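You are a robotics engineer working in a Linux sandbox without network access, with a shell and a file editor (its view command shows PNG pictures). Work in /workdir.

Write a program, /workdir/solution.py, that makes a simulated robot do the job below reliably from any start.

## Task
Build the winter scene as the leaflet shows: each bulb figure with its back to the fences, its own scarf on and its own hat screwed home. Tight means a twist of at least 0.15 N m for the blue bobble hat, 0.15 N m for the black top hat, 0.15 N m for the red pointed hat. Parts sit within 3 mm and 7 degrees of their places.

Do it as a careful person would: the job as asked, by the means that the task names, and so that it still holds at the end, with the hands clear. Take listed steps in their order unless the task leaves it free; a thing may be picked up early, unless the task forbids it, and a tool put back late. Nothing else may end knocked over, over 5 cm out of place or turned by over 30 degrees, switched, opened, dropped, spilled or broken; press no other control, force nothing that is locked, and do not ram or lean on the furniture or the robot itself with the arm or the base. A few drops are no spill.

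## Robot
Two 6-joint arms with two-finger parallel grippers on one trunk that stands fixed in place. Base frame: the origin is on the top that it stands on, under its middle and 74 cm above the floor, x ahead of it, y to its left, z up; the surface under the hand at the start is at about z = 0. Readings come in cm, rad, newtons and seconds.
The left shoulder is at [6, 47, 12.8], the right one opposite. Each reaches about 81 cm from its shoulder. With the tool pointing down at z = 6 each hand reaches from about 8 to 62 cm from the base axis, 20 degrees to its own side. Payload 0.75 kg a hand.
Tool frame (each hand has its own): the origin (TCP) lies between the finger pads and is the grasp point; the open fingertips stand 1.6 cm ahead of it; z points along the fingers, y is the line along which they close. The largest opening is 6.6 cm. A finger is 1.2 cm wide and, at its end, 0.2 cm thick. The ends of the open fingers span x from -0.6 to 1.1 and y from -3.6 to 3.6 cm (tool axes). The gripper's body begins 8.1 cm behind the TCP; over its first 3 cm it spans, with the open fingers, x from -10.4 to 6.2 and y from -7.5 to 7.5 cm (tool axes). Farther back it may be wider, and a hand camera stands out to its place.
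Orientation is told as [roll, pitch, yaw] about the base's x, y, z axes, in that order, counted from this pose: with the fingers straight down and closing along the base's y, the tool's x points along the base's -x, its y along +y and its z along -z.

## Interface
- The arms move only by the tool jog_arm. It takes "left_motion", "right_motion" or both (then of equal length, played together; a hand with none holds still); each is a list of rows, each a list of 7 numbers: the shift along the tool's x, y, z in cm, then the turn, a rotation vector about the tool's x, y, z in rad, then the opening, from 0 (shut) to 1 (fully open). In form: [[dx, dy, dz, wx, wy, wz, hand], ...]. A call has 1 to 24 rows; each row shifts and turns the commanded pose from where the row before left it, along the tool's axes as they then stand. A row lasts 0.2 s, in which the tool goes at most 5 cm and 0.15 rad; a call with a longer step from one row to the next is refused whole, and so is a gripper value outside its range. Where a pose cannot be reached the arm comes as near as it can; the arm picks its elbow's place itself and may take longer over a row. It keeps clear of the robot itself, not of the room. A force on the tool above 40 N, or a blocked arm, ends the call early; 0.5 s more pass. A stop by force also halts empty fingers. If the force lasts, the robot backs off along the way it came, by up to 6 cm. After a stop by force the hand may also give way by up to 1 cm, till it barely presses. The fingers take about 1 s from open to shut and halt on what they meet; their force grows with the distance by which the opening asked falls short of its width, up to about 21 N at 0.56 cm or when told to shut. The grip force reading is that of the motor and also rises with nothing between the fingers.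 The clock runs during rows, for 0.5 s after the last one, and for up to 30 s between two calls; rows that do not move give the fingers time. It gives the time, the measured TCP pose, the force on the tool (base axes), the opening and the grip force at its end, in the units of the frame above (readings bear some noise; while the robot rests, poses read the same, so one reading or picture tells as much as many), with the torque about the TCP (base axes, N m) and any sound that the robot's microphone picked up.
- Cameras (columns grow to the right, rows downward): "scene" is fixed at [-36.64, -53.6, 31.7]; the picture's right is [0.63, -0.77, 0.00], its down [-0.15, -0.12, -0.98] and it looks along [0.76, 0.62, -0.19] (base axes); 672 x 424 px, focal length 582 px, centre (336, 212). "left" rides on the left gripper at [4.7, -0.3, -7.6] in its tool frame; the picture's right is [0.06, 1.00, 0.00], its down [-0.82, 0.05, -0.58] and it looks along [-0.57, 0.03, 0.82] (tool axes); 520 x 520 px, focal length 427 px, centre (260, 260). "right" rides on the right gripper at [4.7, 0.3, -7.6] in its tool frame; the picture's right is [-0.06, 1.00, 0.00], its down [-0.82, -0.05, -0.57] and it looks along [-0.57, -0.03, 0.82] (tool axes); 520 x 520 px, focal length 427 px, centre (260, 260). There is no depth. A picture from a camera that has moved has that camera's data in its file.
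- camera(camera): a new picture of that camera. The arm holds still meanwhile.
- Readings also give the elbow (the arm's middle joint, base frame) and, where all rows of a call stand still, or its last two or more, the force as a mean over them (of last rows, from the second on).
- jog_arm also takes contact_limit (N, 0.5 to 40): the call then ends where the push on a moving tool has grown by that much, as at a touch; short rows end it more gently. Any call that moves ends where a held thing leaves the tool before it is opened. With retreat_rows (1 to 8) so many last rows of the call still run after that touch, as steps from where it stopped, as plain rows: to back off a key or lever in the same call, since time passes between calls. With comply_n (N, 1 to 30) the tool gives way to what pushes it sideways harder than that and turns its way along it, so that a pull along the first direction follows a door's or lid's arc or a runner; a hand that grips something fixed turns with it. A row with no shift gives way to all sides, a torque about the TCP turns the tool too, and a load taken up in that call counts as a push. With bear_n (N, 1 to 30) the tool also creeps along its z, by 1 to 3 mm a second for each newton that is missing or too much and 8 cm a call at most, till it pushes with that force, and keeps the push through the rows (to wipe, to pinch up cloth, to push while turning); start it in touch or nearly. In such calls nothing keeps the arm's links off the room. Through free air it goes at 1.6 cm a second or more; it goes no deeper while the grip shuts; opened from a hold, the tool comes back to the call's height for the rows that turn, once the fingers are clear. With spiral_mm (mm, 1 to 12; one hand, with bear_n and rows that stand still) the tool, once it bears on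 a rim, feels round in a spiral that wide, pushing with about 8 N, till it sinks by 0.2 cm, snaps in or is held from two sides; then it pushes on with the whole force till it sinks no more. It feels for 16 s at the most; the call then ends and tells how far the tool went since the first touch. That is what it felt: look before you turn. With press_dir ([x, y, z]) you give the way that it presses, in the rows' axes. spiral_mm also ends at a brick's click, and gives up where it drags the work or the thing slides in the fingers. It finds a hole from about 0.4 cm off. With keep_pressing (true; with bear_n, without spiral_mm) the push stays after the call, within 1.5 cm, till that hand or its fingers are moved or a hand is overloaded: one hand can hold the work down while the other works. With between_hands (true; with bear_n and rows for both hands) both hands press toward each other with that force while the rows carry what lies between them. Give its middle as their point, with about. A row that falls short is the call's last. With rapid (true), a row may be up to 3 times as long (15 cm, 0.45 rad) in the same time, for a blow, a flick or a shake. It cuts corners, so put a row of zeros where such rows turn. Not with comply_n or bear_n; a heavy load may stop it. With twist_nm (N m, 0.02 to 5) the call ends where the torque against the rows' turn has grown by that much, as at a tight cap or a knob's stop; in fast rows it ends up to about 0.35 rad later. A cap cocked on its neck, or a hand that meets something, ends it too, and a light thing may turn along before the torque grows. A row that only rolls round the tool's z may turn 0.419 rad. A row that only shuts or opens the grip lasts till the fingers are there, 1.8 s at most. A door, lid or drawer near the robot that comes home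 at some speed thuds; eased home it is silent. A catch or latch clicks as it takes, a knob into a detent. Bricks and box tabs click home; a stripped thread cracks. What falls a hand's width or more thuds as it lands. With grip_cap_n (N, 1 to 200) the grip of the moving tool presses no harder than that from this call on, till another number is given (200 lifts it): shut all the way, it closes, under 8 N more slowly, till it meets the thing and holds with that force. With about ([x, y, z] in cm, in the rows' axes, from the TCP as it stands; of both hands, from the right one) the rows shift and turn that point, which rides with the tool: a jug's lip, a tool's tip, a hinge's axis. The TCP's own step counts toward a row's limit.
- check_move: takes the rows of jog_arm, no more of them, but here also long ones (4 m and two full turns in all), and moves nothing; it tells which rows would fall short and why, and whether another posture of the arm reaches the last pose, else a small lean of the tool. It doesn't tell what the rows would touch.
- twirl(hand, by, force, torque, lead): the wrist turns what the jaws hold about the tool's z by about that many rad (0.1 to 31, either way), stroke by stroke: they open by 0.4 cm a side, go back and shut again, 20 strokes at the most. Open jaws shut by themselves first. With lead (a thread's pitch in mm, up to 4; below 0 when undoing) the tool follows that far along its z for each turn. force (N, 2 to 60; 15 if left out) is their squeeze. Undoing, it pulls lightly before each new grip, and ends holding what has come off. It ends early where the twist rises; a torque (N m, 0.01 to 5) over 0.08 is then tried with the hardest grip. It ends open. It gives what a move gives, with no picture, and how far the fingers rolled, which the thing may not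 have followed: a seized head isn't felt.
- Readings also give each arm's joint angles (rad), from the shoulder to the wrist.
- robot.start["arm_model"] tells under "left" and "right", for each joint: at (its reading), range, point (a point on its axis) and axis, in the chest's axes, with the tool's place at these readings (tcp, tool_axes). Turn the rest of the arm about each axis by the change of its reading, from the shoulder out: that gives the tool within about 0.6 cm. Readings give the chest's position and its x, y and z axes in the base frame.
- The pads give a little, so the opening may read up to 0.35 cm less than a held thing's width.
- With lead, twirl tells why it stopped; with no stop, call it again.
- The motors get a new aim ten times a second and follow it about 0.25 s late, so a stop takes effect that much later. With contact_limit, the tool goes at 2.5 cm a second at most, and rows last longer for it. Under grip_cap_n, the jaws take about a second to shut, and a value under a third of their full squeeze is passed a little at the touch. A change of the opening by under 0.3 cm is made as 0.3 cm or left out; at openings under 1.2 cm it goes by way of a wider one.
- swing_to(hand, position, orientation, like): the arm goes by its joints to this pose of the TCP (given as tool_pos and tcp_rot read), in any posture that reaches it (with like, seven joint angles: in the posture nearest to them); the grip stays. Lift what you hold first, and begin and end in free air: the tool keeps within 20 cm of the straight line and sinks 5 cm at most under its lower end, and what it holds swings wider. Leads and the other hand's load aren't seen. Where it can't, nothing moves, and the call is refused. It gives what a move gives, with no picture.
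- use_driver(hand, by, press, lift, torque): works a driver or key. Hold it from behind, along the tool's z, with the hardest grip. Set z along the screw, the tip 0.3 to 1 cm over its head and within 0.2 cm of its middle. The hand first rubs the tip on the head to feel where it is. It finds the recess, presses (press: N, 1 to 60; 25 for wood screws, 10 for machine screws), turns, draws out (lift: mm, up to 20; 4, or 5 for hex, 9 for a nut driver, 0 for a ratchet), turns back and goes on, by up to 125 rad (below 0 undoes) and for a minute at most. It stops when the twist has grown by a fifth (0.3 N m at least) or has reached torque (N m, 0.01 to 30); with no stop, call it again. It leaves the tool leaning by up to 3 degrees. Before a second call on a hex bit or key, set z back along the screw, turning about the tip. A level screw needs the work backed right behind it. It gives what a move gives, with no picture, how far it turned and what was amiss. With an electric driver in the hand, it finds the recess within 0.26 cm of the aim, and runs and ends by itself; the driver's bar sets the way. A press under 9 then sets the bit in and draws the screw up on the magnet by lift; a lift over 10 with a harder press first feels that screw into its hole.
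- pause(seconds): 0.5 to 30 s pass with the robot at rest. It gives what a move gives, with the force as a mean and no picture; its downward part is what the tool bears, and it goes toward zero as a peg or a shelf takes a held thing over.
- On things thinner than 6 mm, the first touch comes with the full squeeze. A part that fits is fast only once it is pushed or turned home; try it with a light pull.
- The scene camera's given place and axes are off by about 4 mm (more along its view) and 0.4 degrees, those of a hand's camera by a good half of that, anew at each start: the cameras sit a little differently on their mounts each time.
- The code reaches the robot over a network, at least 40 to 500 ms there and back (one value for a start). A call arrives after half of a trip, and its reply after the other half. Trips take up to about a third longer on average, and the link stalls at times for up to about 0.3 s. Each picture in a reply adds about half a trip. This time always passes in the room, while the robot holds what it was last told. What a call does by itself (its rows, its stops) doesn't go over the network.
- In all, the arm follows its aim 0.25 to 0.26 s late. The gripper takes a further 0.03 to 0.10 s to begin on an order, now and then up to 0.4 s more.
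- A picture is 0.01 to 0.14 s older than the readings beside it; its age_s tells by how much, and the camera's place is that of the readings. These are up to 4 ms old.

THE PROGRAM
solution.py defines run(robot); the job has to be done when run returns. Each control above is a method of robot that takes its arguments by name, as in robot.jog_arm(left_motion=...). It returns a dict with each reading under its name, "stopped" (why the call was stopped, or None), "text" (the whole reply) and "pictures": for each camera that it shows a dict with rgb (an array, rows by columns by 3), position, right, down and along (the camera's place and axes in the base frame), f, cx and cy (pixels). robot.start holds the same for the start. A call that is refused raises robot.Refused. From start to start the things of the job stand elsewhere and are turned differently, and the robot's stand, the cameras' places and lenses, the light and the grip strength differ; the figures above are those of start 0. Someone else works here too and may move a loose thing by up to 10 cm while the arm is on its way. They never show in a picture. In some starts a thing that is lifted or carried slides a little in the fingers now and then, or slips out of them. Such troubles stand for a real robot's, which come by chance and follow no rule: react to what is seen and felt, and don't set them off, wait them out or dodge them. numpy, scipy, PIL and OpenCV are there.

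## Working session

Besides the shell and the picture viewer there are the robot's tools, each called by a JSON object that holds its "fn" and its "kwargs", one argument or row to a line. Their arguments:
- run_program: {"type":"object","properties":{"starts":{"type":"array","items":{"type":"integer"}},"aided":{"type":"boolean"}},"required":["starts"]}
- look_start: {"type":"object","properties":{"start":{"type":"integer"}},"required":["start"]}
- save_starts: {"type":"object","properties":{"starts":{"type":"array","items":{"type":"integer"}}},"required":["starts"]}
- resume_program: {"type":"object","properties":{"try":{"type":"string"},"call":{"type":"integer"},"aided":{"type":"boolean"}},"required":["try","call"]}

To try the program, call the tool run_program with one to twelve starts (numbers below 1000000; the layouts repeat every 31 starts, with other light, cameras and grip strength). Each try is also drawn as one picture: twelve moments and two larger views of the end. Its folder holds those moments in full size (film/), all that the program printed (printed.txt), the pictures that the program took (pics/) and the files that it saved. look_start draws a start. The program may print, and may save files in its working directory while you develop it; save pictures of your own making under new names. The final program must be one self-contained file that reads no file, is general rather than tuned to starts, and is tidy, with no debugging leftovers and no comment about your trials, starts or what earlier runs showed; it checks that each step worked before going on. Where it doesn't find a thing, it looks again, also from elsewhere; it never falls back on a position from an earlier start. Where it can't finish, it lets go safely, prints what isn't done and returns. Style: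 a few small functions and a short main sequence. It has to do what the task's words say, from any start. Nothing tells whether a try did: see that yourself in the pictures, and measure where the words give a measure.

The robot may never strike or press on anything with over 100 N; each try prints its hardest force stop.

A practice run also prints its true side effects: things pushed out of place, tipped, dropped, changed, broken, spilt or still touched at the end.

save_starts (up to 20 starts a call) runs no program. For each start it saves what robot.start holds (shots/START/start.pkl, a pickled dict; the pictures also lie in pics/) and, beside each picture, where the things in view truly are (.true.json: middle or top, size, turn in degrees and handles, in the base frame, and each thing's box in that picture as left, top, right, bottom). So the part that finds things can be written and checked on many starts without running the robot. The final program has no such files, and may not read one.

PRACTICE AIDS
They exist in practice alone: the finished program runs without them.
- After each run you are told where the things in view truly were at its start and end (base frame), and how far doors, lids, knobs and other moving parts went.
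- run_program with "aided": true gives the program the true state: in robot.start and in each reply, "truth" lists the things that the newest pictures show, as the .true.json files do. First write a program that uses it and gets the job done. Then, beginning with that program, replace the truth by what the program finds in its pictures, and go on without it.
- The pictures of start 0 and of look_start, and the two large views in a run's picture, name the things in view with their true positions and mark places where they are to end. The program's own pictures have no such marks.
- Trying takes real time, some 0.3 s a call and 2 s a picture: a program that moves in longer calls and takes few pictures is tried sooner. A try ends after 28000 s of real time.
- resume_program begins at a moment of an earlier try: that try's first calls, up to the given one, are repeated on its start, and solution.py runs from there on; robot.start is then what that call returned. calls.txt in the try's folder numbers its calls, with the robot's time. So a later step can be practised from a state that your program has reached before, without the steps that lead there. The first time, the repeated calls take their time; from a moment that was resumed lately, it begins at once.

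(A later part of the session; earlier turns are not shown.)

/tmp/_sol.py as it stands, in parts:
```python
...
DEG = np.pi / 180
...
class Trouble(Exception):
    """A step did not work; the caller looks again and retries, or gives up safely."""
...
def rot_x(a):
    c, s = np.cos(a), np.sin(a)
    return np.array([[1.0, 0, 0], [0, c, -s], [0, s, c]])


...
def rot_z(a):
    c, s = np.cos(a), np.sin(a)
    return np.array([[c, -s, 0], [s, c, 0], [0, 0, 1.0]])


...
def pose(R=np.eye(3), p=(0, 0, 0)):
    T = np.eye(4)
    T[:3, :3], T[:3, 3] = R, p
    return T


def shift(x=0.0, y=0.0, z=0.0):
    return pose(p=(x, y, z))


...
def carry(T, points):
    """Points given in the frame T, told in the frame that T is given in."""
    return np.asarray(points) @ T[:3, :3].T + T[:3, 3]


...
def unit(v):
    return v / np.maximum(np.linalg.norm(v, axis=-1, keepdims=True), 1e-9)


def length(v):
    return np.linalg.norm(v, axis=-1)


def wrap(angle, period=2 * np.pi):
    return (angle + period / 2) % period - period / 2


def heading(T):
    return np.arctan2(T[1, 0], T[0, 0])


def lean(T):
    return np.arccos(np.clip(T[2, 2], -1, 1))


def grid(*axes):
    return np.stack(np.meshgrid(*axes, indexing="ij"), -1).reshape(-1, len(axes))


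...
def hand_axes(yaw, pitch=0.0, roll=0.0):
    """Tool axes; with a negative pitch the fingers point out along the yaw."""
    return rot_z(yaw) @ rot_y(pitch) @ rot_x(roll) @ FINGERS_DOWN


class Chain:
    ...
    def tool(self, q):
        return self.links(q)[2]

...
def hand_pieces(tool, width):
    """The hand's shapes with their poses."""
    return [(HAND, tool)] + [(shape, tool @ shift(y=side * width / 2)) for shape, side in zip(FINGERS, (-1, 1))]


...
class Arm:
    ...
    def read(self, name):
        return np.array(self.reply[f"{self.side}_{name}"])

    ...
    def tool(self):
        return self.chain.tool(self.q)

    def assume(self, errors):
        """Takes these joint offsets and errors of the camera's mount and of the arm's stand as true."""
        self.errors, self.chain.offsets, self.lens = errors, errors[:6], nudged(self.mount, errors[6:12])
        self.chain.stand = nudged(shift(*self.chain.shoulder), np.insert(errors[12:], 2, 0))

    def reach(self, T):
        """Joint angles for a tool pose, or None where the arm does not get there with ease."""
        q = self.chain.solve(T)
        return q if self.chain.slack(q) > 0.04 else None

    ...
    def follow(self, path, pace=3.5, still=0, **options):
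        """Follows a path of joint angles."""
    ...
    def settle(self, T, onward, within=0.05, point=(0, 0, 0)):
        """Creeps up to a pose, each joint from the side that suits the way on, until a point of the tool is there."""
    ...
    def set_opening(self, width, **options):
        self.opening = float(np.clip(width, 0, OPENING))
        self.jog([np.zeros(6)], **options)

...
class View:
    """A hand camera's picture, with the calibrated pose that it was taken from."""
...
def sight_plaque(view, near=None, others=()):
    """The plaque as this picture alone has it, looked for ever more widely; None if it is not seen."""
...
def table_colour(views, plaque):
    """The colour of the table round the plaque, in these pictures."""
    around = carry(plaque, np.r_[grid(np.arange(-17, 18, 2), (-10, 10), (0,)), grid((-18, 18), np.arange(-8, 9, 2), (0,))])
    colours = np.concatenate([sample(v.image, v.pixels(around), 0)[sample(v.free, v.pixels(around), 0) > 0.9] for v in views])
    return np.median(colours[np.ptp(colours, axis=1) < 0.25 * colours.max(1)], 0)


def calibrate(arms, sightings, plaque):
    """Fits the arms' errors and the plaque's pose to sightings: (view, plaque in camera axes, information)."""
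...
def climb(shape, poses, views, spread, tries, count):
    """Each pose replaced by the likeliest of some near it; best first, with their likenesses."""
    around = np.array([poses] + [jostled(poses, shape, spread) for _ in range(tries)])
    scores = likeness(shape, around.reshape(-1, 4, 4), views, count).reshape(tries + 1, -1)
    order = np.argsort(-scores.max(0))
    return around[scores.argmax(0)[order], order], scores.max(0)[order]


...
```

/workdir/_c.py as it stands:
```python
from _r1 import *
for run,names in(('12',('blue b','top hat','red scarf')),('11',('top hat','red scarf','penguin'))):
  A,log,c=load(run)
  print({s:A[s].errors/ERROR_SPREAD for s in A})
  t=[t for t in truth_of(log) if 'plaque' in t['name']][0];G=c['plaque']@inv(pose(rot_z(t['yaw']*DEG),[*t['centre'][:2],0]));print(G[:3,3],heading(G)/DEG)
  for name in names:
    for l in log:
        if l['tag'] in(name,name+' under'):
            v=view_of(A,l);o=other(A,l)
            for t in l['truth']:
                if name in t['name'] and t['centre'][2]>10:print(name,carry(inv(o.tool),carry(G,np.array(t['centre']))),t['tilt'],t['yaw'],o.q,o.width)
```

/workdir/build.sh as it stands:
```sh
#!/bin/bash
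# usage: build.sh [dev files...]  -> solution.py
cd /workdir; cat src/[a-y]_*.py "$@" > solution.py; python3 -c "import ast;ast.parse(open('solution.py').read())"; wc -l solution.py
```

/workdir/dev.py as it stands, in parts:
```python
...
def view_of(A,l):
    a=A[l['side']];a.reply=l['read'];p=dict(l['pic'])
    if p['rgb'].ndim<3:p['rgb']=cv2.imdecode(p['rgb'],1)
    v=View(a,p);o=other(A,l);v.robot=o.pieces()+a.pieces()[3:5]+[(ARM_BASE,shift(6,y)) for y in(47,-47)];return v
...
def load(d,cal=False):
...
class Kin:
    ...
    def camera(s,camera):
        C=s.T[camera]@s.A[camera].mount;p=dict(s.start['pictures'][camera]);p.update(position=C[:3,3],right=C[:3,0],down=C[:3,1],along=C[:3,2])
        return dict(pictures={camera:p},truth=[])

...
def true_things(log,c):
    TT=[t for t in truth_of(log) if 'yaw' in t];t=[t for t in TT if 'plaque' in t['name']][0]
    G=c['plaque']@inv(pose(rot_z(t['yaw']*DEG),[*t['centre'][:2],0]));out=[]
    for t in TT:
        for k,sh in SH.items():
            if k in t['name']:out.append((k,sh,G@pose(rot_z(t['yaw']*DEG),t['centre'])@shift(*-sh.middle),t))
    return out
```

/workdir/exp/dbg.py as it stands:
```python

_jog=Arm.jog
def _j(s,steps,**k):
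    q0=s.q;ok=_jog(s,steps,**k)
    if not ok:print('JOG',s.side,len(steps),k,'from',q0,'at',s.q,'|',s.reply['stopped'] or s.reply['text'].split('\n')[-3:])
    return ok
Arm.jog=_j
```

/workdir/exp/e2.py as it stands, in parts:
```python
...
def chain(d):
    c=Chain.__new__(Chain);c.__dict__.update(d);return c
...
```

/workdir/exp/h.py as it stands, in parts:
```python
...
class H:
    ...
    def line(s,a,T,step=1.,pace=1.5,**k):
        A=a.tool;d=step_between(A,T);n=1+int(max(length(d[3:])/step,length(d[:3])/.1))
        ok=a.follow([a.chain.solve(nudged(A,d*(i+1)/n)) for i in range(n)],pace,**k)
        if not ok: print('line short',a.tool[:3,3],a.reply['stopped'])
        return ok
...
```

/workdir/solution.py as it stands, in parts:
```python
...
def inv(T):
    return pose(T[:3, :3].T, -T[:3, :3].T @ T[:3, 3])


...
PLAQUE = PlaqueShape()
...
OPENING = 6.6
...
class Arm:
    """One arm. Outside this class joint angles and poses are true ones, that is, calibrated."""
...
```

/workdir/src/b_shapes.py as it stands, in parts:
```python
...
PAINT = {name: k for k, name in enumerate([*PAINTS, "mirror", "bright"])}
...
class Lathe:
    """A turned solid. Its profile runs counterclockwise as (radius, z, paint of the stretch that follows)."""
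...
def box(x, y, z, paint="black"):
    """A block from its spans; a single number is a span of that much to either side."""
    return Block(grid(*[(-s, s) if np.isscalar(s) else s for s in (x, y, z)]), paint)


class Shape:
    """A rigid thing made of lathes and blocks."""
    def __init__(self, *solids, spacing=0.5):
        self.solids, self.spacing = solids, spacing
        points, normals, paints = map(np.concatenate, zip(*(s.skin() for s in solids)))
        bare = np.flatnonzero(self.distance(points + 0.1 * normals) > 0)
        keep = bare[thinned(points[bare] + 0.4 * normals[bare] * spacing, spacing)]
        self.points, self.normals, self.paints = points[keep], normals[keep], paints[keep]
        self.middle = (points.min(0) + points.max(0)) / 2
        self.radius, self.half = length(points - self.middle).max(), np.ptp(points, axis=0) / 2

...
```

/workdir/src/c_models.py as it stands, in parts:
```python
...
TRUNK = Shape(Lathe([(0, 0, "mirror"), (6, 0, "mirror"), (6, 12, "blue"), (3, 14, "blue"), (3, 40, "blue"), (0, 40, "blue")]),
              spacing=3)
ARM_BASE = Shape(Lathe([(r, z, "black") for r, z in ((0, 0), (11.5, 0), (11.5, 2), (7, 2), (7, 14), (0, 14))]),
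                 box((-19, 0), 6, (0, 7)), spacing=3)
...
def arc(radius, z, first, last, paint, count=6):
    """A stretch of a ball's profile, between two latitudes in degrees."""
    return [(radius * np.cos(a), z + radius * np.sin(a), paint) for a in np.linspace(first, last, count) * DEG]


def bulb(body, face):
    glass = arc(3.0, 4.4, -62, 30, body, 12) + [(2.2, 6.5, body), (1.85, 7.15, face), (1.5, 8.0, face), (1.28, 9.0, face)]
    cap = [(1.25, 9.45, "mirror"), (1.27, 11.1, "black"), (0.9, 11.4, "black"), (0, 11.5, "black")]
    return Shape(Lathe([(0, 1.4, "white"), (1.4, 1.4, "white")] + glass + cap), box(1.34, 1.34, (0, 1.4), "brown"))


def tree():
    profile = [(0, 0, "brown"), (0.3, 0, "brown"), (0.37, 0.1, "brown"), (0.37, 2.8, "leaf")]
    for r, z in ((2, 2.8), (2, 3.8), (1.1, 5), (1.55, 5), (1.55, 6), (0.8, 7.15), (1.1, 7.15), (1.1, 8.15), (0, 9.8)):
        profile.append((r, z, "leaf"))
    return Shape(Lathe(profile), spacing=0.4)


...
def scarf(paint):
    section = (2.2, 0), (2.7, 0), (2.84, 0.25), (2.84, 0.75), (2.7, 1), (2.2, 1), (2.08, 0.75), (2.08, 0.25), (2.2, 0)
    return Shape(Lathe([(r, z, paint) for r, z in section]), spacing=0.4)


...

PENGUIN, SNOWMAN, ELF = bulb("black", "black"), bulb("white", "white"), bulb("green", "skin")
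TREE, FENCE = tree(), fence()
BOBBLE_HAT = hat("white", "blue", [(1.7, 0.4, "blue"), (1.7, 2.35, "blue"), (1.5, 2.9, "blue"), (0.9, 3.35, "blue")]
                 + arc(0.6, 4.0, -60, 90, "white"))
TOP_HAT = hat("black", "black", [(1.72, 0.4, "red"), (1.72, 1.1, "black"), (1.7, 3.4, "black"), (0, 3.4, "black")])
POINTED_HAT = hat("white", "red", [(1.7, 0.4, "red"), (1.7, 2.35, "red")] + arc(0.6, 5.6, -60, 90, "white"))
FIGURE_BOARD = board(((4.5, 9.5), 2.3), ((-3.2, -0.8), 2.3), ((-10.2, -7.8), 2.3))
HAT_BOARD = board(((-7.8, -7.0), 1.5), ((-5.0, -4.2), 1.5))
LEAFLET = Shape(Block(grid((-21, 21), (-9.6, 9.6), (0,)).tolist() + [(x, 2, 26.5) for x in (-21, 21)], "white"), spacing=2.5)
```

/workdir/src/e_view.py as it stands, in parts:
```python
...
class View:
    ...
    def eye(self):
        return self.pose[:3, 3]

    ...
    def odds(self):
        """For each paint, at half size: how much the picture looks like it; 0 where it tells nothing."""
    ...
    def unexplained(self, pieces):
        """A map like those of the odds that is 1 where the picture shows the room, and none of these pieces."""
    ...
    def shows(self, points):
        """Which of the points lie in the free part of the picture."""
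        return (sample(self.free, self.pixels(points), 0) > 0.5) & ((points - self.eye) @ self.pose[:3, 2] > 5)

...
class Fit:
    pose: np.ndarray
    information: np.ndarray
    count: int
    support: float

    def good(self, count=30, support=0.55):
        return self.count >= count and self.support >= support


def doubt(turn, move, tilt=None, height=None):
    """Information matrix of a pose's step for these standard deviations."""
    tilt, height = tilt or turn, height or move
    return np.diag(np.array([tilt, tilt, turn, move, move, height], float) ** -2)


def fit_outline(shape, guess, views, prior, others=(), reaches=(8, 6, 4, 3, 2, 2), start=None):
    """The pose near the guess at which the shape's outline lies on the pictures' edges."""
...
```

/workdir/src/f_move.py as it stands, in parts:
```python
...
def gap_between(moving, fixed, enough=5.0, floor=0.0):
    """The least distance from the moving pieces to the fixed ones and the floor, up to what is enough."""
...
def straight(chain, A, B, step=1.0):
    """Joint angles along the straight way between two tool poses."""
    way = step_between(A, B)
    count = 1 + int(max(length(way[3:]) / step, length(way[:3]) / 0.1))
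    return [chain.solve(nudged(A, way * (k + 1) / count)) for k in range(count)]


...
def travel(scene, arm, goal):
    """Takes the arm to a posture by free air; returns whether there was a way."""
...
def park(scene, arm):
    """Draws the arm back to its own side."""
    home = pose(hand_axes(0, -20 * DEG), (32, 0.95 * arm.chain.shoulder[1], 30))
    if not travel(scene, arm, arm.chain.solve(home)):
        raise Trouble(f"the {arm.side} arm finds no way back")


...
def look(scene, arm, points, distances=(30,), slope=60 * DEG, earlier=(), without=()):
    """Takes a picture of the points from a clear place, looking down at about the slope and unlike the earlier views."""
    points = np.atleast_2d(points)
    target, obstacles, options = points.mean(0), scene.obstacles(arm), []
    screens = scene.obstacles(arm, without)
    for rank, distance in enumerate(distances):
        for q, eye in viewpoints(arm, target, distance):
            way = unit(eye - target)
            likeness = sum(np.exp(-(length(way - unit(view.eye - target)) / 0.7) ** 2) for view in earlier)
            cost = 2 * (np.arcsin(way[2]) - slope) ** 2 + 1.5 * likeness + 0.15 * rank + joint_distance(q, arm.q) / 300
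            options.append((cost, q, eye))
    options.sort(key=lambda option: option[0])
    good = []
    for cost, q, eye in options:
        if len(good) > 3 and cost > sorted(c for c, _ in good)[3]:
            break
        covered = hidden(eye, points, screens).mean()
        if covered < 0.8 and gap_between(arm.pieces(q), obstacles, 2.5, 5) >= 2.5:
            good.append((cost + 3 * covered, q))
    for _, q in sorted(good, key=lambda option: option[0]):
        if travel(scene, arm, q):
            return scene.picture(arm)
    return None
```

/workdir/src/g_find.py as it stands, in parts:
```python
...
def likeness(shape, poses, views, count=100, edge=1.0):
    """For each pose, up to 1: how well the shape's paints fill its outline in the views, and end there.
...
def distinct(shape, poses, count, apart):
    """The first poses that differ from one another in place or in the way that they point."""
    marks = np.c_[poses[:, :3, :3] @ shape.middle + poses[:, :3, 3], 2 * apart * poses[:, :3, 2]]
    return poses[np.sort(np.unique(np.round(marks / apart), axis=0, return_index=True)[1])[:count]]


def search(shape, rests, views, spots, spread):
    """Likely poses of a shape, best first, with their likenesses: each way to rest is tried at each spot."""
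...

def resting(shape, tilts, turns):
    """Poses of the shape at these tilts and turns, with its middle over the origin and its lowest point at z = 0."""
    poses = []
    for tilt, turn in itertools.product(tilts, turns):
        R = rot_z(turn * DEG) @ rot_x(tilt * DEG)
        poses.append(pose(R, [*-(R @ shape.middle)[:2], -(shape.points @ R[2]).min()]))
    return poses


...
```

```bash
cd /workdir && python3 - <<'E'
s=open('src/c_models.py').read()
a=s.index('def bulb(');b=s.index('def tree(')
s=s[:a]+'''def bulb(body, belt, face, *patches):
    """A figure that faces its own -y; its patches of paint are (z, half height, half angle, paint)."""
    ball = arc(3.0, 4.4, -60, -7, body, 7)[:-1] + [(2.98, 4.05, belt)] + arc(3.0, 4.4, 7.6, 28, body, 4)
    neck = [(2.18, 6.5, body), (1.92, 7.0, face), (1.52, 8.0, face), (1.33, 8.9, face)]
    cap = [(1.27, 9.3, "mirror"), (1.27, 11.1, "black"), (0.85, 11.38, "black"), (0, 11.48, "black")]
    shape = Shape(Lathe([(0, 1.4, "white"), (1.45, 1.4, "white")] + ball + neck + cap), box(1.35, 1.35, (0, 1.4), "brown"))
    heights, radii = np.array([(z, r) for r, z, _ in ball + neck + cap]).T
    around = np.arctan2(shape.points[:, 0], -shape.points[:, 1])
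    for z, tall, wide, paint in patches:
        shape.paints[np.hypot((shape.points[:, 2] - z) / tall, around / (wide * DEG)) < 0.9] = PAINT[paint]
        for u, v in ((0, 0), (0.5, 0), (-0.5, 0), (0, 0.5), (0, -0.5)):
            point = rot_z(u * wide * DEG) @ [0, -np.interp(z + v * tall, heights, radii), z + v * tall]
            shape.marks.append((point, PAINT[paint], PAINT[body if z < 7 else face]))
    return shape


'''+s[b:]
s=s.replace('''PENGUIN, SNOWMAN, ELF = bulb("black", "black"), bulb("white", "white"), bulb("green", "skin")
''','''PENGUIN = bulb("black", "black", "black", (4.3, 2.2, 49, "white"), (8.3, 0.95, 50, "white"))
SNOWMAN = bulb("white", "white", "white", *((z, 0.22, 5, "black") for z in (4.05, 5.05, 6.0)), (8.3, 0.2, 11, "brown"))
ELF = bulb("green", "black", "skin", *((z, 0.15, 8, "yellow") for z in (3.95, 4.9, 5.75)), (8.12, 0.2, 11, "red"))
''')
s=s.replace("arc(0.6, 4.0, -60, 90","arc(0.55, 4.0, -60, 90")
s=s.replace('''(1.7, 3.4, "black"), (0, 3.4, "black")''','''(1.72, 3.43, "black"), (0, 3.43, "black")''')
s=s.replace('''[(1.7, 0.4, "red"), (1.7, 2.35, "red")] + arc(0.6, 5.6''','''[(1.72, 0.4, "red"), (1.72, 2.3, "red")] + arc(0.57, 5.6''')
s=s.replace("(0.37, 0.1, \"brown\"), (0.37, 2.8,","(0.385, 0.1, \"brown\"), (0.385, 2.8,").replace("((2, 2.8), (2, 3.8), (1.1, 5), (1.55, 5), (1.55, 6), (0.8, 7.15), (1.1, 7.15), (1.1, 8.15), (0, 9.8))","((1.97, 2.8), (1.97, 3.9), (1.1, 5), (1.55, 5), (1.55, 5.9), (0.75, 7.1), (1.17, 7.1), (1.15, 7.95), (0, 9.8))")
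s=s.replace('''FIGURE_BOARD = board(''','''BOARD = board()
FIGURE_BOARD = board(''')
open('src/c_models.py','w').write(s)
s=open('src/b_shapes.py').read()
s=s.replace("        self.solids, self.spacing = solids, spacing\n","        self.solids, self.spacing, self.marks = solids, spacing, []\n")
open('src/b_shapes.py','w').write(s)
s=open('src/g_find.py').read()
a=s.index('def resting(')
s=s[:a]+'''def resting(shape, tilts, turns, rolls=(0,)):
    """Poses of the shape at these angles in degrees, with its middle over the origin and its lowest point at z = 0."""
    poses = []
    for turn, tilt, roll in grid(turns, tilts, rolls) * DEG:
        R = rot_z(turn) @ rot_x(tilt) @ rot_z(roll)
        poses.append(pose(R, [*-(R @ shape.middle)[:2], -(shape.points @ R[2]).min()]))
    return poses


def face_turn(shape, T, views, turns):
    """Of these turns about its own axis, the one that best puts a figure's marks where the pictures show them."""
    points, paints, grounds = map(np.array, zip(*shape.marks))
    spots = np.array([carry(T @ pose(rot_z(turn)), points) for turn in turns])
    outward = unit(spots - carry(T, points * [0, 0, 1] - [0, 0, 0.5]))
    scores = np.zeros(len(turns))
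    for view in views:
        cells, size = view.cells(spots), view.odds[0].size
        mark, ground = view.odds.take(cells + paints * size), view.odds.take(cells + grounds * size)
        facing = np.clip(3 * (unit(view.eye - spots) * outward).sum(-1) - 0.8, 0, 1)
        scores += (facing * (2 * np.maximum(mark - np.maximum(ground, -0.5), 0) - 0.3 * np.maximum(ground, 0))).mean(1)
    return turns[scores.argmax()], scores.max()


def turn_to_face(shape, fit, views, others):
    """A figure's fit, turned so that its face is right and then fitted again, by its foot."""
    turn, fit.face = face_turn(shape, fit.pose, views, np.arange(-180, 180, 3) * DEG)
    T = fit.pose @ pose(rot_z(turn))
    again = fit_outline(shape, T, views, doubt(0.07, 0.2, 0.05), others, (4, 3, 2, 2))
    again.face = fit.face
    return again


def best_views(views, point, count):
    return sorted((v for v in views if v.shows(point[None])[0]), key=lambda v: length(v.eye - point))[:count]


def find(thing, views, others, near=None, reach=12.0):
    """The fit of a thing at its likeliest pose, or None; the other pieces are known to be something else."""
    shape, large = thing.shape, thing.shape.radius > 10
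    step, heights = (3, (0,)) if large else (1.4, (0.2, 1.2))
    spots = grid(np.arange(12, 68, step), np.arange(-52, 62, step), heights)
    if near is not None:
        spots = spots[length(spots[:, :2] - near[:2]) < reach]
    rests = resting(shape, (0,), thing.turns) + resting(shape, thing.tilts, range(0, 360, 30), thing.turns[:2 if shape.marks else 1])
    spread = np.array([0, 0, 0.08, 1, 1, 0] if large else [0.08, 0.08, 0.15, 0.4, 0.4, 0.4])
    masked = [(view, view.unexplained(others + view.robot)) for view in views]
    poses, _ = search(shape, rests, masked, spots, spread)
    fits = []
    for T in distinct(shape, poses, 4, 5 * spread[3]):
        best = best_views(views, carry(T, shape.middle), 5)
        if best:
            fit = fit_outline(shape, T, best, doubt(0.05, 1, 0.001, 0.02) if large else doubt(0.2, 0.5), others, (8, 6, 4, 3, 2))
            fit = turn_to_face(shape, fit, best, others) if shape.marks else fit
            fit.likeness = likeness(shape, fit.pose[None], masked)[0]
            fits.append(fit)
    return max(fits, key=lambda fit: fit.merit, default=None)


def add_rails(boards, views):
    """Tells the two boards apart, and which way round they lie, by the edges of their rails."""
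    def best_fit(shape, T):
        seen = best_views(views, T[:3, 3], 8)
        fits = [fit_outline(shape, T @ pose(rot_z(k * np.pi / 2)), seen, doubt(0.05, 1, 0.001, 0.02), (), (8, 5, 3, 2)) for k in range(4)]
        return max(fits, key=lambda fit: fit.support)

    fits = {(k, shape): best_fit(shape, board.pose) for k, board in enumerate(boards) for shape in (FIGURE_BOARD, HAT_BOARD)}
    order = max(itertools.permutations((FIGURE_BOARD, HAT_BOARD)), key=lambda shapes: sum(fits[key].support for key in enumerate(shapes)))
    for (k, shape), board in zip(enumerate(order), boards):
        board.shape, board.pose = shape, fits[k, shape].pose
    return [round(f.support, 2) for f in fits.values()]
'''
open('src/g_find.py','w').write(s)
s=open('src/e_view.py').read()
s=s.replace('''    support: float

''','''    support: float
    likeness: float = 0.0
    face: float = 0.0

    @property
    def merit(self):
        return self.likeness + self.support * min(1, self.count / 150)

''')
open('src/e_view.py','w').write(s)
E
cat > src/h_job.py <<'E'


# ---------------------------------------------------------------- the job

@dataclass(eq=False)
class Thing:
    """Something on the table. Angles are in degrees: the turns that look different, and the tilts at which it may lie."""
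    name: str
    shape: Shape
    turns: tuple = (0,)
    tilts: tuple = ()
    pinch: float = 0.0  # the height at which the fingers take it
    width: float = 0.0  # its width there
    depth: float = 0.0  # how far it goes down into or over its place
    pose: np.ndarray = None
    merit: float = 0.0

    @property
    def middle(self):
        return carry(self.pose, self.shape.middle)


def things_of_the_job():
    figure = dict(turns=(0, 180, 90, 270), tilts=(104,), pinch=10.2, width=2.6, depth=1.4)
    ring, cap = dict(pinch=0.75, width=5.6, depth=5.0), dict(pinch=1.4, width=3.35, depth=2.0)
    return {thing.name: thing for thing in (
        Thing("leaflet", LEAFLET, tuple(range(0, 360, 15))),
        *(Thing(f"{which} board", BOARD, tuple(range(0, 180, 15))) for which in ("first", "second")),
        *(Thing(f"{paint} scarf", scarf(paint), **ring) for paint in ("red", "purple", "yellow")),
        Thing("bobble hat", BOBBLE_HAT, tilts=(100,), **cap), Thing("pointed hat", POINTED_HAT, tilts=(108,), **cap),
        *(Thing(f"{which} tree", TREE, tilts=(75, 102), pinch=3.35, width=3.95, depth=1.4) for which in ("first", "second")),
        Thing("elf", ELF, **figure), Thing("snowman", SNOWMAN, **figure), Thing("penguin", PENGUIN, **figure),
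        Thing("top hat", TOP_HAT, tilts=(97,), **cap),
        *(Thing(f"{which} fence", FENCE, tuple(range(0, 180, 15)), (90,), pinch=3.3, width=0.75, depth=1.4)
          for which in ("first", "second")))}
E
cat > exp/f4.py <<'E'
from dev import *
KEY={'first board':'board','second board':'board','purple scarf':'purple','bobble hat':'bobble','pointed hat':'pointed','first tree':'tree','second tree':'tree','first fence':'fence','second fence':'fence'}
for d in sys.argv[1].split(','):
    A,log,c=load('data/'+d,True);V=[view_of(A,l) for l in log];TT=true_things(log,c);TH=things_of_the_job();t0=time.time();out=[]
    for th in TH.values():
        oth=[(o.shape,o.pose) for o in TH.values() if o.pose is not None and o is not th and('board' in th.name or 'board' not in o.name)]
        f=find(th,V,oth);th.pose=f.pose;key=KEY.get(th.name,th.name)
        if th.name=='second board':
            B=[TH['first board'],th];r=add_rails(B,V)
            for b in B:
                T=[T for k,sh,T,t in TT if sh is b.shape][0];out.append('%s %.1f/%.0f'%('fig' if b.shape is FIGURE_BOARD else 'hatb',length(T[:3,3]-b.pose[:3,3]),wrap(heading(T)-heading(b.pose))/DEG))
            out.append(str(r))
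        if key=='board':continue
        tr=[(carry(T,sh.middle),t) for k,sh,T,t in TT if k==key];m,t=min(tr,key=lambda x:length(x[0]-th.middle));e=length(m-th.middle)
        s='%s %.2f'%(key[:5],f.merit)
        if e>.5 or abs(lean(th.pose)/DEG-t['tilt'])>5:s+=' !!e%.1f t%.0f/%.0f'%(e,lean(th.pose)/DEG,t['tilt'])
        if th.shape.marks or key=='leaflet':s+=' y%.0f'%wrap(heading(th.pose)/DEG-t['yaw'],360)+('(%.1f)'%f.face if th.shape.marks else '')
        out.append(s)
    print(d,' | '.join(out),'%.0fs'%(time.time()-t0),flush=True)
E
cp exp/f4.py _c.py; (python3 _c.py 0,1,2,3,4,5,6 > /tmp/o1 2>&1 & python3 _c.py 7,8,12,14,15,16 > /tmp/o2 2>&1; wait); cat /tmp/o1 /tmp/o2
```

```text
0 leafl 0.74 y1 | hatb 59.6/-0 | fig 41.9/91 | [np.float64(0.46), np.float64(0.52), np.float64(0.28), np.float64(0.28)] | red s 1.36 | purpl 1.36 | yello 1.33 | bobbl 1.22 | point 1.25 | tree 1.19 | tree 1.07 | elf 0.98 y-2(2.2) | snowm 1.05 y157(3.8) | pengu 0.67 y44(4.0) | top h 1.17 | fence 0.85 !!e0.7 t6/0 | fence 0.74 55s
1 leafl 0.66 y180 | hatb 0.2/-0 | fig 0.2/-0 | [np.float64(0.41), np.float64(0.56), np.float64(0.44), np.float64(0.48)] | red s 1.31 | purpl 1.37 | yello 1.22 | bobbl 1.35 | point 1.39 | tree 1.17 | tree 1.06 | elf 1.11 y-174(0.0) | snowm 0.91 y138(1.5) | pengu 0.79 y41(3.9) | top h 1.04 | fence 0.81 | fence 0.64 !!e1.4 t4/0 49s
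2 leafl 0.74 y-180 | fig 0.3/-1 | hatb 1.6/-1 | [np.float64(0.4), np.float64(0.44), np.float64(0.34), np.float64(0.4)] | red s 1.34 | purpl 1.34 | yello 1.14 | bobbl 1.31 | point 1.30 | tree 1.01 | tree 1.10 | elf 0.99 y6(2.0) | snowm 0.83 y174(1.4) | pengu 0.68 y38(4.6) | top h 1.26 | fence 0.71 | fence 0.17 !!e33.4 t94/0 49s
3 leafl 0.73 y-0 | hatb 0.3/-0 | fig 0.3/0 | [np.float64(0.41), np.float64(0.54), np.float64(0.39), np.float64(0.43)] | red s 1.42 | purpl 1.35 | yello 1.36 | bobbl 1.33 | point 1.26 | tree 1.27 | tree 1.18 | elf 0.93 y8(3.9) | snowm 0.98 y149(3.1) | pengu 0.86 y7(5.2) | top h 1.03 | fence 0.60 | fence 0.67 48s
4 leafl 0.78 y0 | fig 62.4/1 | hatb 0.2/0 | [np.float64(0.52), np.float64(0.58), np.float64(0.52), np.float64(0.58)] | red s 1.37 | purpl 1.32 | yello 1.27 | bobbl 1.26 | point 1.37 | tree 1.24 | tree 1.25 | elf 1.06 y-0(2.2) | snowm 0.96 y151(3.4) | pengu 0.83 y37(4.5) | top h 1.06 | fence 0.61 | fence 0.11 !!e54.4 t91/0 50s
5 leafl 0.64 !!e5.6 t0/0 y0 | hatb 0.2/1 | fig 0.2/0 | [np.float64(0.46), np.float64(0.57), np.float64(0.43), np.float64(0.42)] | red s 1.38 | purpl 1.36 | yello 1.31 | bobbl 1.40 | point 1.38 | tree 1.23 | tree 1.22 | elf 0.97 y-1(2.5) | snowm 1.20 y-0(4.7) | pengu 0.67 !!e1.0 t10/0 y-28(1.4) | top h 1.23 | fence 0.44 !!e35.5 t87/0 | fence 0.35 !!e41.8 t87/0 51s
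6 leafl 0.72 y-0 | hatb 61.6/-175 | fig 62.5/85 | [np.float64(0.44), np.float64(0.48), np.float64(0.26), np.float64(0.28)] | red s 1.24 | purpl 1.35 | yello 1.25 | bobbl 1.32 | point 1.43 | tree 1.19 | tree 1.22 | elf 1.04 y-12(2.1) | snowm 1.04 y1(1.3) | pengu 0.25 !!e24.5 t111/0 y-147(8.3) | top h 1.18 | fence 0.59 !!e0.8 t12/0 | fence 0.53 !!e1.1 t9/0 27s
7 leafl 0.57 !!e2.1 t0/0 y-180 | hatb 0.2/0 | fig 0.2/-0 | [np.float64(0.41), np.float64(0.57), np.float64(0.41), np.float64(0.43)] | red s 1.21 | purpl 1.26 | yello 1.23 | bobbl 1.42 | point 1.33 | tree 1.28 | tree 1.16 | elf 0.99 y-4(3.9) | snowm 1.06 y167(4.1) | pengu 0.58 !!e0.5 t8/0 y18(4.3) | top h 1.27 | fence 0.86 | fence 0.71 !!e1.1 t3/0 57s
8 leafl 0.70 y0 | hatb 0.2/0 | fig 0.6/0 | [np.float64(0.48), np.float64(0.57), np.float64(0.32), np.float64(0.31)] | red s 1.27 | purpl 1.30 | yello 1.29 | bobbl 1.37 | point 1.35 | tree 1.15 | tree 1.10 | elf 1.16 y9(2.9) | snowm 1.16 y2(5.4) | pengu 0.36 !!e2.3 t98/0 y109(1.5) | top h 1.10 | fence 0.60 !!e0.5 t8/0 | fence 0.63 50s
12 leafl 0.89 y-0 | hatb 0.2/-0 | fig 1.2/-11 | [np.float64(0.42), np.float64(0.57), np.float64(0.21), np.float64(0.23)] | red s 1.30 | purpl 1.27 | yello 1.24 | bobbl 1.38 | point 1.35 | tree 1.09 | tree 0.86 | elf 0.86 y3(4.4) | snowm 1.25 y2(1.4) | pengu 0.94 y16(3.8) | top h 1.05 | fence 0.64 | fence 0.26 !!e88.5 t78/0 53s
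14 leafl 0.58 !!e1.1 t0/0 y-180 | hatb 0.2/-0 | fig 0.2/0 | [np.float64(0.48), np.float64(0.6), np.float64(0.49), np.float64(0.52)] | red s 1.37 | purpl 1.36 | yello 1.10 | bobbl 1.29 | point 1.40 | tree 1.31 | tree 1.23 | elf 0.93 y55(0.9) | snowm 1.16 y3(2.4) | pengu 0.98 y33(0.0) | top h 1.34 | fence 0.69 !!e1.3 t4/0 | fence 0.24 !!e87.4 t11/0 51s
15 leafl 0.51 !!e1.4 t0/0 y1 | hatb 0.1/0 | fig 8.2/178 | [np.float64(0.41), np.float64(0.57), np.float64(0.18), np.float64(0.27)] | red s 1.32 | purpl 1.26 | yello 1.32 | bobbl 1.42 | point 1.38 | tree 1.21 | tree 1.15 | elf 0.80 y7(2.3) | snowm 1.20 y-1(1.6) | pengu 0.47 !!e21.1 t98/0 y-170(7.9) | top h 1.14 | fence 0.76 !!e0.7 t2/0 | fence 0.65 !!e3.6 t10/0 52s
16 leafl 0.71 !!e0.8 t0/0 y-0 | hatb 0.2/0 | fig 0.1/0 | [np.float64(0.45), np.float64(0.59), np.float64(0.46), np.float64(0.5)] | red s 1.36 | purpl 1.29 | yello 1.21 | bobbl 1.24 | point 1.24 | tree 1.24 | tree 1.20 | elf 1.13 y-10(1.7) | snowm 0.92 y151(2.2) | pengu 0.71 y39(5.1) | top h 1.19 | fence 0.74 | fence 0.70 !!e0.7 t2/0 51s
```

```bash
cd /workdir && cat > src/i_scene.py <<'E'


WALLS = Shape(box((-30, 90), (67, 70), (0, 70)), box((76, 80), 70, (0, 70)), spacing=20)
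UNSEEN = Shape(box((15, 70), 70, (0, 13)), box((52, 80), 70, (0, 30)), spacing=20)


class Scene:
    """What is known of the arms and of the things on the table."""

    def __init__(self, robot):
        self.robot, self.arms = robot, [Arm(robot, side) for side in ("left", "right")]
        self.things, self.plaque = things_of_the_job(), Thing("plaque", PLAQUE)
        self.room = [(shape, np.eye(4)) for shape in (TRUNK, WALLS, UNSEEN)]

    def other(self, arm):
        return self.arms[arm is self.arms[0]]

    def pieces(self, without=()):
        """The shapes and poses of what stands on the table."""
        left_out = [*without, *(arm.load for arm in self.arms)]
        return [(t.shape, t.pose) for t in (self.plaque, *self.things.values()) if t.pose is not None and t not in left_out]

    def obstacles(self, arm, without=()):
        return self.room + self.pieces(without) + self.other(arm).pieces()

    def screens(self, arm, without=()):
        """What may hide things from this arm's camera."""
        mate = self.other(arm)
        return self.pieces(without) + mate.pieces()[:5 if mate.load in without else None]

    def picture(self, arm):
        view = arm.picture()
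        bases = [(ARM_BASE, shift(*a.chain.shoulder[:2])) for a in self.arms]
        view.robot = self.other(arm).pieces()[:5] + arm.pieces()[3:5] + bases
        return view
E
cat > src/j_hands.py <<'E'


# ---------------------------------------------------------------- taking and placing

PAD = 0.8  # how far ahead of the TCP the fingers pinch


def grip_for(thing, azimuth, pitch):
    """The thing's pose in the tool's frame when it is pinched across its axis."""
    return inv(shift(z=thing.pinch) @ pose(hand_axes(azimuth, pitch)) @ shift(z=-PAD))


def jaws_for(thing):
    return min(thing.width + 1.8, OPENING)


def backed_off(thing, T, grip):
    """The tool's pose from which open fingers come straight onto the thing, or to which they leave it."""
    points = carry(grip, thing.shape.points)
    return T @ shift(z=points[np.abs(points[:, 0]) < 1.6, 2].min() - 2.4)


def postures_at(arm, thing, place, grip):
    """The arm's postures that hold the thing at the place and over it, and that are backed off; None if out of reach."""
    T = place @ inv(grip)
    postures = []
    for S in (T, shift(z=min(thing.depth, 4) + 1.2) @ T, backed_off(thing, T, grip)):
        postures.append(arm.reach(S))
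        if postures[-1] is None or np.abs(postures[-1] - postures[0]).max() > 0.9:
            return None
    return postures


def strain(arm, postures):
    """A cost for a leaning hand and for joints near their ends."""
    tilt = np.pi - lean(arm.chain.tool(postures[0]))
    return 0.6 * tilt ** 2 + 4 * max(0.4 - min(map(arm.chain.slack, postures)), 0) ** 2


def crowding(arm, thing, postures, obstacles):
    """A cost for how near the open hand comes to other things; infinite if it would touch."""
    at, _, off = postures
    cost = 0
    for q in (at, (at + off) / 2, off):
        hand, *fingers, upper, fore = arm.pieces(q, jaws_for(thing))[:5]
        tips, body = gap_between(fingers, obstacles, 1.2), gap_between([hand, upper, fore], obstacles, 3.0)
        if tips < 0.15 or body < 0.8:
            return np.inf
        cost = max(cost, (1.2 - tips) ** 2 + 0.2 * (3 - body) ** 2)
    return cost


def handy_places(scene, arm, thing, grip, places, count=1):
    """The cheapest of the places at which the arm can hold the thing in this grip, as (cost, place)."""
    options = [(place, postures_at(arm, thing, place, grip)) for place in places]
    options = sorted(((strain(arm, qs), k) for k, (_, qs) in enumerate(options) if qs), key=lambda option: option[0]), options
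    obstacles, found = scene.room + scene.pieces([thing]), []
    for cost, k in options[0]:
        if len(found) >= count and cost > found[count - 1][0] - 0.05:
            break
        cost += crowding(arm, thing, options[1][k][1], obstacles)
        if cost < np.inf:
            found = sorted(found + [(cost, options[1][k][0])], key=lambda entry: entry[0])
    return found[:count]


def grips_of(thing):
    """Grips in which the shut fingers touch the thing only where they pinch it, the straightest first."""
    azimuths = (0, 180) if thing.shape is FENCE else range(0, 360, 15)
    for pitch in sorted(range(-90, 91, 10), key=abs):
        fingers = hand_pieces(inv(grip_for(thing, 0, pitch * DEG)), thing.width + 0.3)
        if gap_between(fingers, [(thing.shape, np.eye(4))], 1, -99) > 0:
            yield from ((pitch * DEG, grip_for(thing, azimuth * DEG, pitch * DEG)) for azimuth in azimuths)


def plan_move(scene, thing, start, places, arms, stiffness=1.0):
    """The cheapest way to take the thing from the start to one of the places, as (cost, arm, grip, place), or None."""
    best, setting = (np.inf,), {}
    for (pitch, grip), arm in itertools.product(grips_of(thing), arms):
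        cost = stiffness * abs(pitch)
        taking = cost < best[0] - 0.1 and handy_places(scene, arm, thing, grip, [start])
        if taking and cost + taking[0][0] < best[0] - 0.1:
            put = handy_places(scene, arm, thing, grip, places)
            if put and cost + taking[0][0] + put[0][0] < best[0]:
                best = (cost + taking[0][0] + put[0][0], arm, grip, put[0][1])
    return best if best[0] < np.inf else None


def glide(arm, T, pace=1.0, **options):
    """Moves the tool in a straight line."""
    return arm.follow(straight(arm.chain, arm.tool, T, pace), 1.5 * pace, **options)


def go_to(scene, arm, T):
    """Takes the tool to a pose by free air, moving the other arm out of the way where that is needed."""
    goal = arm.reach(T)
    if goal is None:
        raise Trouble(f"the {arm.side} arm does not reach")
    if gap_between(arm.pieces(goal), scene.other(arm).pieces(), 4, -99) < 4 or not travel(scene, arm, goal):
        park(scene, scene.other(arm))
        if not travel(scene, arm, goal):
            raise Trouble(f"the {arm.side} arm finds no way")


def take(scene, arm, thing, grip):
    """Picks the thing up and lifts it clear."""
    T = thing.pose @ inv(grip)
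    before = backed_off(thing, T, grip)
    arm.set_opening(jaws_for(thing))
    go_to(scene, arm, shift(z=0.5) @ before if arm.reach(shift(z=0.5) @ before) is not None else before)
    arm.settle(before, T, 0.08)
    glide(arm, T, 0.7, still=1)
    arm.set_opening(0)
    arm.load, arm.grip = thing, inv(arm.tool) @ thing.pose
    glide(arm, shift(z=2.6) @ arm.tool, 0.6)


def watch(scene, holder, points, without, count=2):
    """Pictures of the points, from different sides, by the camera of the other arm."""
    observer, views = scene.other(holder), []
    observer.set_opening(OPENING)
    for _ in range(count):
        view = look(scene, observer, points, (19, 24, 30, 38), 28 * DEG, views, without)
        views += [view] if view else []
    return views


def refit(thing, guess, views, others, turn=0.1, move=0.4):
    """The thing's fit near a guess that may be off by about this much."""
    masked = [(view, view.unexplained(view.robot[1:3])) for view in views]
    poses = np.array([guess])
    for size in (1, 0.7, 0.5, 0.3):
        poses, _ = climb(thing.shape, poses, masked, size * np.array([turn, turn, turn / 2, move, move, move]) / 1.5, 60, 100)
    fits = [fit_outline(thing.shape, guess, views, doubt(2 * turn, 2 * move), others, (9, 7, 5, 4, 3, 2, 2), start)
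            for start in (guess, poses[0])]
    return max(fits, key=lambda fit: fit.count)


def refit_plaque(scene, views, others):
    fit = fit_outline(PLAQUE, scene.plaque.pose, views, doubt(0.02, 0.3, 0.0005, 0.01), others, (7, 5, 3, 2, 2))
    return fit
E
python3 - <<'E'
s=open('/workdir/src/f_move.py').read()
s=s.replace("screens = scene.obstacles(arm, without)","screens = scene.screens(arm, without)")
open('/workdir/src/f_move.py','w').write(s)
E
cat > exp/m.py <<'E'

import pickle,sys,os,time
KEY={'purple scarf':'purple','bobble hat':'bobble','pointed hat':'pointed','first tree':'tree','second tree':'tree','first fence':'fence','second fence':'fence','first board':'figure b','second board':'hat board'}
LOG=[];TRUTH={};CAM=[None]
def strip(r):return {k:v for k,v in r.items() if k not in('truth','text','pictures')}
_pic=Scene.picture
def _picture(s,a):
    r=s.robot.camera(camera=a.side);CAM[0]=r;a.picture=lambda:View(a,r['pictures'][a.side]);v=_pic(s,a)
    pic=dict(r['pictures'][a.side]);pic['rgb']=cv2.imencode('.png',pic['rgb'])[1]
    LOG.append(dict(tag=getattr(s,'tag',''),side=a.side,pic=pic,truth=r.get('truth'),read=strip(a.reply),other=strip(s.other(a).reply)));v.n=len(LOG)-1
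    for t in r.get('truth') or []:TRUTH.setdefault(t['name'],{})[tuple(np.round(np.array(t['centre'])/3))]=t
    return v
Scene.picture=_picture
def tr(w):
    return [(t['centre'],t['yaw'],t['tilt']) for t in CAM[0].get('truth') or [] if w in t['name']]
def setup(robot):
    sys.stdout=open('out.txt','w',buffering=1);np.set_printoptions(precision=2,suppress=True,linewidth=170)
    sc=Scene(robot);L,R=sc.arms;pickle.dump(dict(robot.start),open('start.pkl','wb'));key=os.getcwd().split('_start')[-1]
    f=f'/workdir/cal/m{key}.pkl';park(sc,R)
    if os.path.exists(f):c=pickle.load(open(f,'rb'))
    else:
        plaque=None;S=[];c={};sc.tag='cal'
        for a in(L,R):
            seen=[]
            for k in range(8):
                v=look(sc,a,[32,5,0] if plaque is None else plaque[:3,3],(32,38) if plaque is not None else (38,),(65,50,75)[k%3]*DEG,seen)
                if v is None:continue
                seen.append(v);fit=sight_plaque(v,plaque)
                if fit:
                    S.append((v,inv(v.pose)@fit.pose,fit.information));plaque,each=calibrate(sc.arms,S,fit.pose if plaque is None else plaque)
            c[a.side+'_col']=table_colour(seen,plaque);park(sc,a)
        c.update({a.side:a.errors for a in sc.arms});c['plaque']=plaque
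        for t in robot.start['truth']:TRUTH.setdefault(t['name'],{})[tuple(np.round(np.array(t['centre'])/3))]=t
        c['truth']=[t for d in TRUTH.values() for t in d.values()];pickle.dump(c,open(f,'wb'))
    pickle.dump(c,open('cal.pkl','wb'))
    for a in sc.arms:a.assume(c[a.side]);a.table_colour=c[a.side+'_col']
    sc.plaque.pose=c['plaque'];t=[t for t in c['truth'] if 'plaque' in t['name']][0];sc.G=c['plaque']@inv(pose(rot_z(t['yaw']*DEG),[*t['centre'][:2],0]))
    left=list(c['truth']);sc.things['first board'].shape=FIGURE_BOARD;sc.things['second board'].shape=HAT_BOARD
    for th in sc.things.values():
        t=[t for t in left if KEY.get(th.name,th.name) in t['name']]
        if not t:print('no truth',th.name);continue
        t=t[0];left.remove(t);th.tilt=t['tilt'];th.pose=sc.G@pose(rot_z(t['yaw']*DEG),t['centre'])@shift(*-th.shape.middle)
    sc.room=sc.room[:2];print('G',sc.G[:2,3],heading(sc.G)/DEG)
    return sc
def done():pickle.dump(LOG,open('log.pkl','wb'))
def rel(A,B):
    d=inv(A)@B;return 'd%s tilt %.1f yaw %.1f'%(d[:3,3],lean(d)/DEG,heading(d)/DEG)
def measure(sc,arm,th,also=()):
    T=arm.tool@arm.grip;pts=np.r_[carry(T,th.shape.points[::len(th.shape.points)//12]),[T[:3,3]]*4]
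    V=watch(sc,arm,pts,[th]);oth=sc.screens(sc.other(arm),[th,sc.plaque,*also])
    f=refit(th,T,V,oth);p=refit_plaque(sc,V,oth+[(th.shape,f.pose)])
    print(' views',[(v.n,(v.eye-T[:3,3]).round(0)) for v in V],'fit',f.count,round(f.support,2),rel(T,f.pose),'sd',np.sqrt(np.diag(np.linalg.inv(f.information+doubt(1,1))))*[57,57,57,10,10,10])
    print(' plaque',p.count,round(p.support,2),rel(sc.plaque.pose,p.pose),tr('plaque'),tr(th.name.split()[-1]))
    arm.grip=inv(arm.tool)@f.pose;sc.plaque.pose=p.pose
    return V
def let_go(sc,arm,th):
    th.pose=arm.tool@arm.grip;g=arm.grip;arm.set_opening(jaws_for(th));arm.load=None
    glide(arm,backed_off(th,arm.tool,g),.8)
E
cat > exp/m1.py <<'E'
def insert(sc,name,spots,turns):
    th=sc.things[name];t0=time.process_time();sc.tag=name
    goals=lambda:[sc.plaque.pose@pose(rot_z(a*DEG),(*s,1.8-th.depth)) for s in spots for a in turns]
    plan=plan_move(sc,th,th.pose,goals(),sc.arms)
    if plan is None:print(name,'no plan');return
    cost,arm,grip,goal=plan;print(name,arm.side,round(cost,2),'pitch',180-lean(grip)/DEG,'%.1fs'%(time.process_time()-t0));on=inv(sc.plaque.pose)@goal
    take(sc,arm,th,grip);print(' grip',arm.width,rel(inv(grip),inv(arm.grip)))
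    go_to(sc,arm,shift(z=th.depth+1.2)@goal@inv(arm.grip))
    measure(sc,arm,th);goal=sc.plaque.pose@on;T=goal@inv(arm.grip);tip=arm.grip[:3,3]
    arm.settle(shift(z=th.depth+.35)@T,T,.04,tip);print(' settled',rel(goal,arm.tool@arm.grip),arm.read('force'))
    for z in(th.depth-.3,0,-.5):
        glide(arm,shift(z=z)@T,.2,still=1);print(' down',z,rel(goal,arm.tool@arm.grip),arm.read('force'),arm.width)
    sc.picture(sc.other(arm));print(' truth',tr(name.split()[-1]))
    glide(arm,shift(z=.15)@arm.tool,.2);let_go(sc,arm,th);sc.picture(sc.other(arm));print(' truth',tr(name.split()[-1]),tr('plaque'),'goal',carry(inv(sc.G)@goal,th.shape.middle),heading(inv(sc.G)@goal)/DEG,'%.1fs'%(time.process_time()-t0))
def run(robot):
    sc=setup(robot)
    try:
        for k,n in enumerate(('penguin','snowman','elf')):insert(sc,n,[PLAQUE.POCKETS[k]],(0,))
        insert(sc,'first fence',[(-4.7,5)],(0,180));insert(sc,'second fence',[(4.7,5)],(0,180))
        insert(sc,'first tree',[(-12.5,4)],range(0,360,20));insert(sc,'second tree',[(12.5,4)],range(0,360,20))
    finally:done()
E
./build.sh exp/dbg.py exp/m.py exp/m1.py
```

```text
1354 solution.py
```

{"fn": "run_program", "kwargs": {
  "starts": [1,3],
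  "aided": true
}}

```text
start 1: the program ran to its end; ended at 354 s after 159 calls; force stops 0; side effects: none; picture: runs/018_start1/film.png
truly, at the start (base frame, cm): pale blue plaque middle [24.3, 2.2, 0.9], turned 169.0 degrees; penguin bulb middle [45.2, 33.8, 6.6], turned -91.0 degrees; yellow scarf ring middle [31.5, -35.9, 2.0], turned 90.0 degrees; snowman bulb middle [45.1, 26.3, 6.6], turned -1.0 degrees; red scarf ring middle [31.6, -20.3, 2.0], turned 90.0 degrees; elf bulb middle [50.8, 44.2, 6.6], turned 68.0 degrees; purple scarf ring middle [31.6, -28.1, 2.0], turned 90.0 degrees; wooden fir tree middle [38.2, 34.9, 5.7], turned -143.0 degrees; craft stick fence middle [29.4, 40.1, 4.0], turned -91.0 degrees; wooden fir tree middle [36.0, 26.0, 5.7], turned 89.0 degrees; craft stick fence middle [29.1, 28.1, 4.0], turned -91.0 degrees; blue bobble hat middle [45.9, -27.9, 3.1], turned 4.0 degrees; black top hat middle [46.5, -36.0, 2.5], turned 86.0 degrees; red pointed hat middle [46.5, -14.9, 1.7], turned -51.0 degrees; hat board middle [37.6, -28.1, 0.8], turned -90.0 degrees; figure board middle [38.2, 33.9, 1.2], turned -91.0 degrees
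truly, at the end (base frame, cm): pale blue plaque middle [24.3, 2.2, 0.9], turned 169.0 degrees; penguin bulb middle [33.8, 2.7, 7.6], turned 163.0 degrees; yellow scarf ring middle [31.5, -35.9, 2.0], turned 90.0 degrees; snowman bulb middle [44.8, 16.4, 2.6], turned -1.0 degrees; red scarf ring middle [31.6, -20.3, 2.0], turned 90.0 degrees; elf bulb middle [16.0, 6.7, 6.5], turned 168.0 degrees; purple scarf ring middle [31.6, -28.1, 2.0], turned 90.0 degrees; wooden fir tree middle [38.2, 34.9, 5.7], turned -143.0 degrees; wooden fir tree middle [11.6, 0.5, 5.6], turned 149.0 degrees; blue bobble hat middle [45.9, -27.9, 3.1], turned 4.0 degrees; black top hat middle [46.5, -36.0, 2.5], turned 86.0 degrees; red pointed hat middle [46.5, -14.9, 1.7], turned -51.0 degrees; hat board middle [37.6, -28.1, 0.8], turned -90.0 degrees; winter scene leaflet middle [63.0, 2.5, 13.3], turned -90.0 degrees; figure board middle [38.2, 33.9, 1.2], turned -91.0 degrees

start 3: the program ran to its end; ended at 417 s after 184 calls; force stops 0; side effects: none; picture: runs/018_start3/film.png
truly, at the start (base frame, cm): pale blue plaque middle [24.1, 12.6, 0.9], turned -7.0 degrees; penguin bulb middle [44.7, 37.3, 6.6], turned -92.0 degrees; yellow scarf ring middle [31.0, -30.3, 2.0], turned 90.0 degrees; snowman bulb middle [44.4, 29.8, 6.6], turned -2.0 degrees; red scarf ring middle [31.0, -14.7, 2.0], turned 90.0 degrees; elf bulb middle [45.0, 44.8, 6.6], turned -92.0 degrees; purple scarf ring middle [31.0, -22.5, 2.0], turned 90.0 degrees; wooden fir tree middle [36.0, 45.7, 5.7], turned 88.0 degrees; craft stick fence middle [29.0, 44.0, 4.0], turned -92.0 degrees; wooden fir tree middle [32.9, 27.2, 5.7], turned -120.0 degrees; craft stick fence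 middle [28.4, 32.0, 4.0], turned -92.0 degrees; blue bobble hat middle [49.7, -29.8, 3.1], turned 16.0 degrees; black top hat middle [40.1, -29.9, 2.5], turned 3.0 degrees; red pointed hat middle [48.3, -14.0, 2.2], turned 66.0 degrees; hat board middle [37.0, -22.5, 0.8], turned -90.0 degrees; figure board middle [37.7, 37.6, 1.2], turned -92.0 degrees
truly, at the end (base frame, cm): pale blue plaque middle [24.1, 12.5, 0.9], turned -7.0 degrees; penguin bulb middle [14.8, 10.9, 6.5], turned -8.0 degrees; yellow scarf ring middle [31.0, -30.3, 2.0], turned 90.0 degrees; snowman bulb middle [23.6, 9.7, 6.5], turned -7.0 degrees; red scarf ring middle [31.0, -14.7, 2.0], turned 90.0 degrees; elf bulb middle [29.4, 9.1, 5.8], turned -8.0 degrees; purple scarf ring middle [31.0, -22.5, 2.0], turned 90.0 degrees; craft stick fence middle [28.9, 44.0, 4.0], turned -92.0 degrees; wooden fir tree middle [35.7, 8.6, 3.6], turned -13.0 degrees; craft stick fence middle [28.4, 32.0, 4.0], turned -92.0 degrees; blue bobble hat middle [49.7, -29.8, 3.1], turned 16.0 degrees; black top hat middle [40.1, -29.9, 2.5], turned 3.0 degrees; red pointed hat middle [48.3, -14.0, 2.2], turned 66.0 degrees; figure board middle [37.7, 37.6, 1.2], turned -92.0 degrees; winter scene leaflet middle [63.0, 7.5, 13.3], turned -90.0 degrees; hat board middle [37.0, -22.5, 0.8], turned -90.0 degrees
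```

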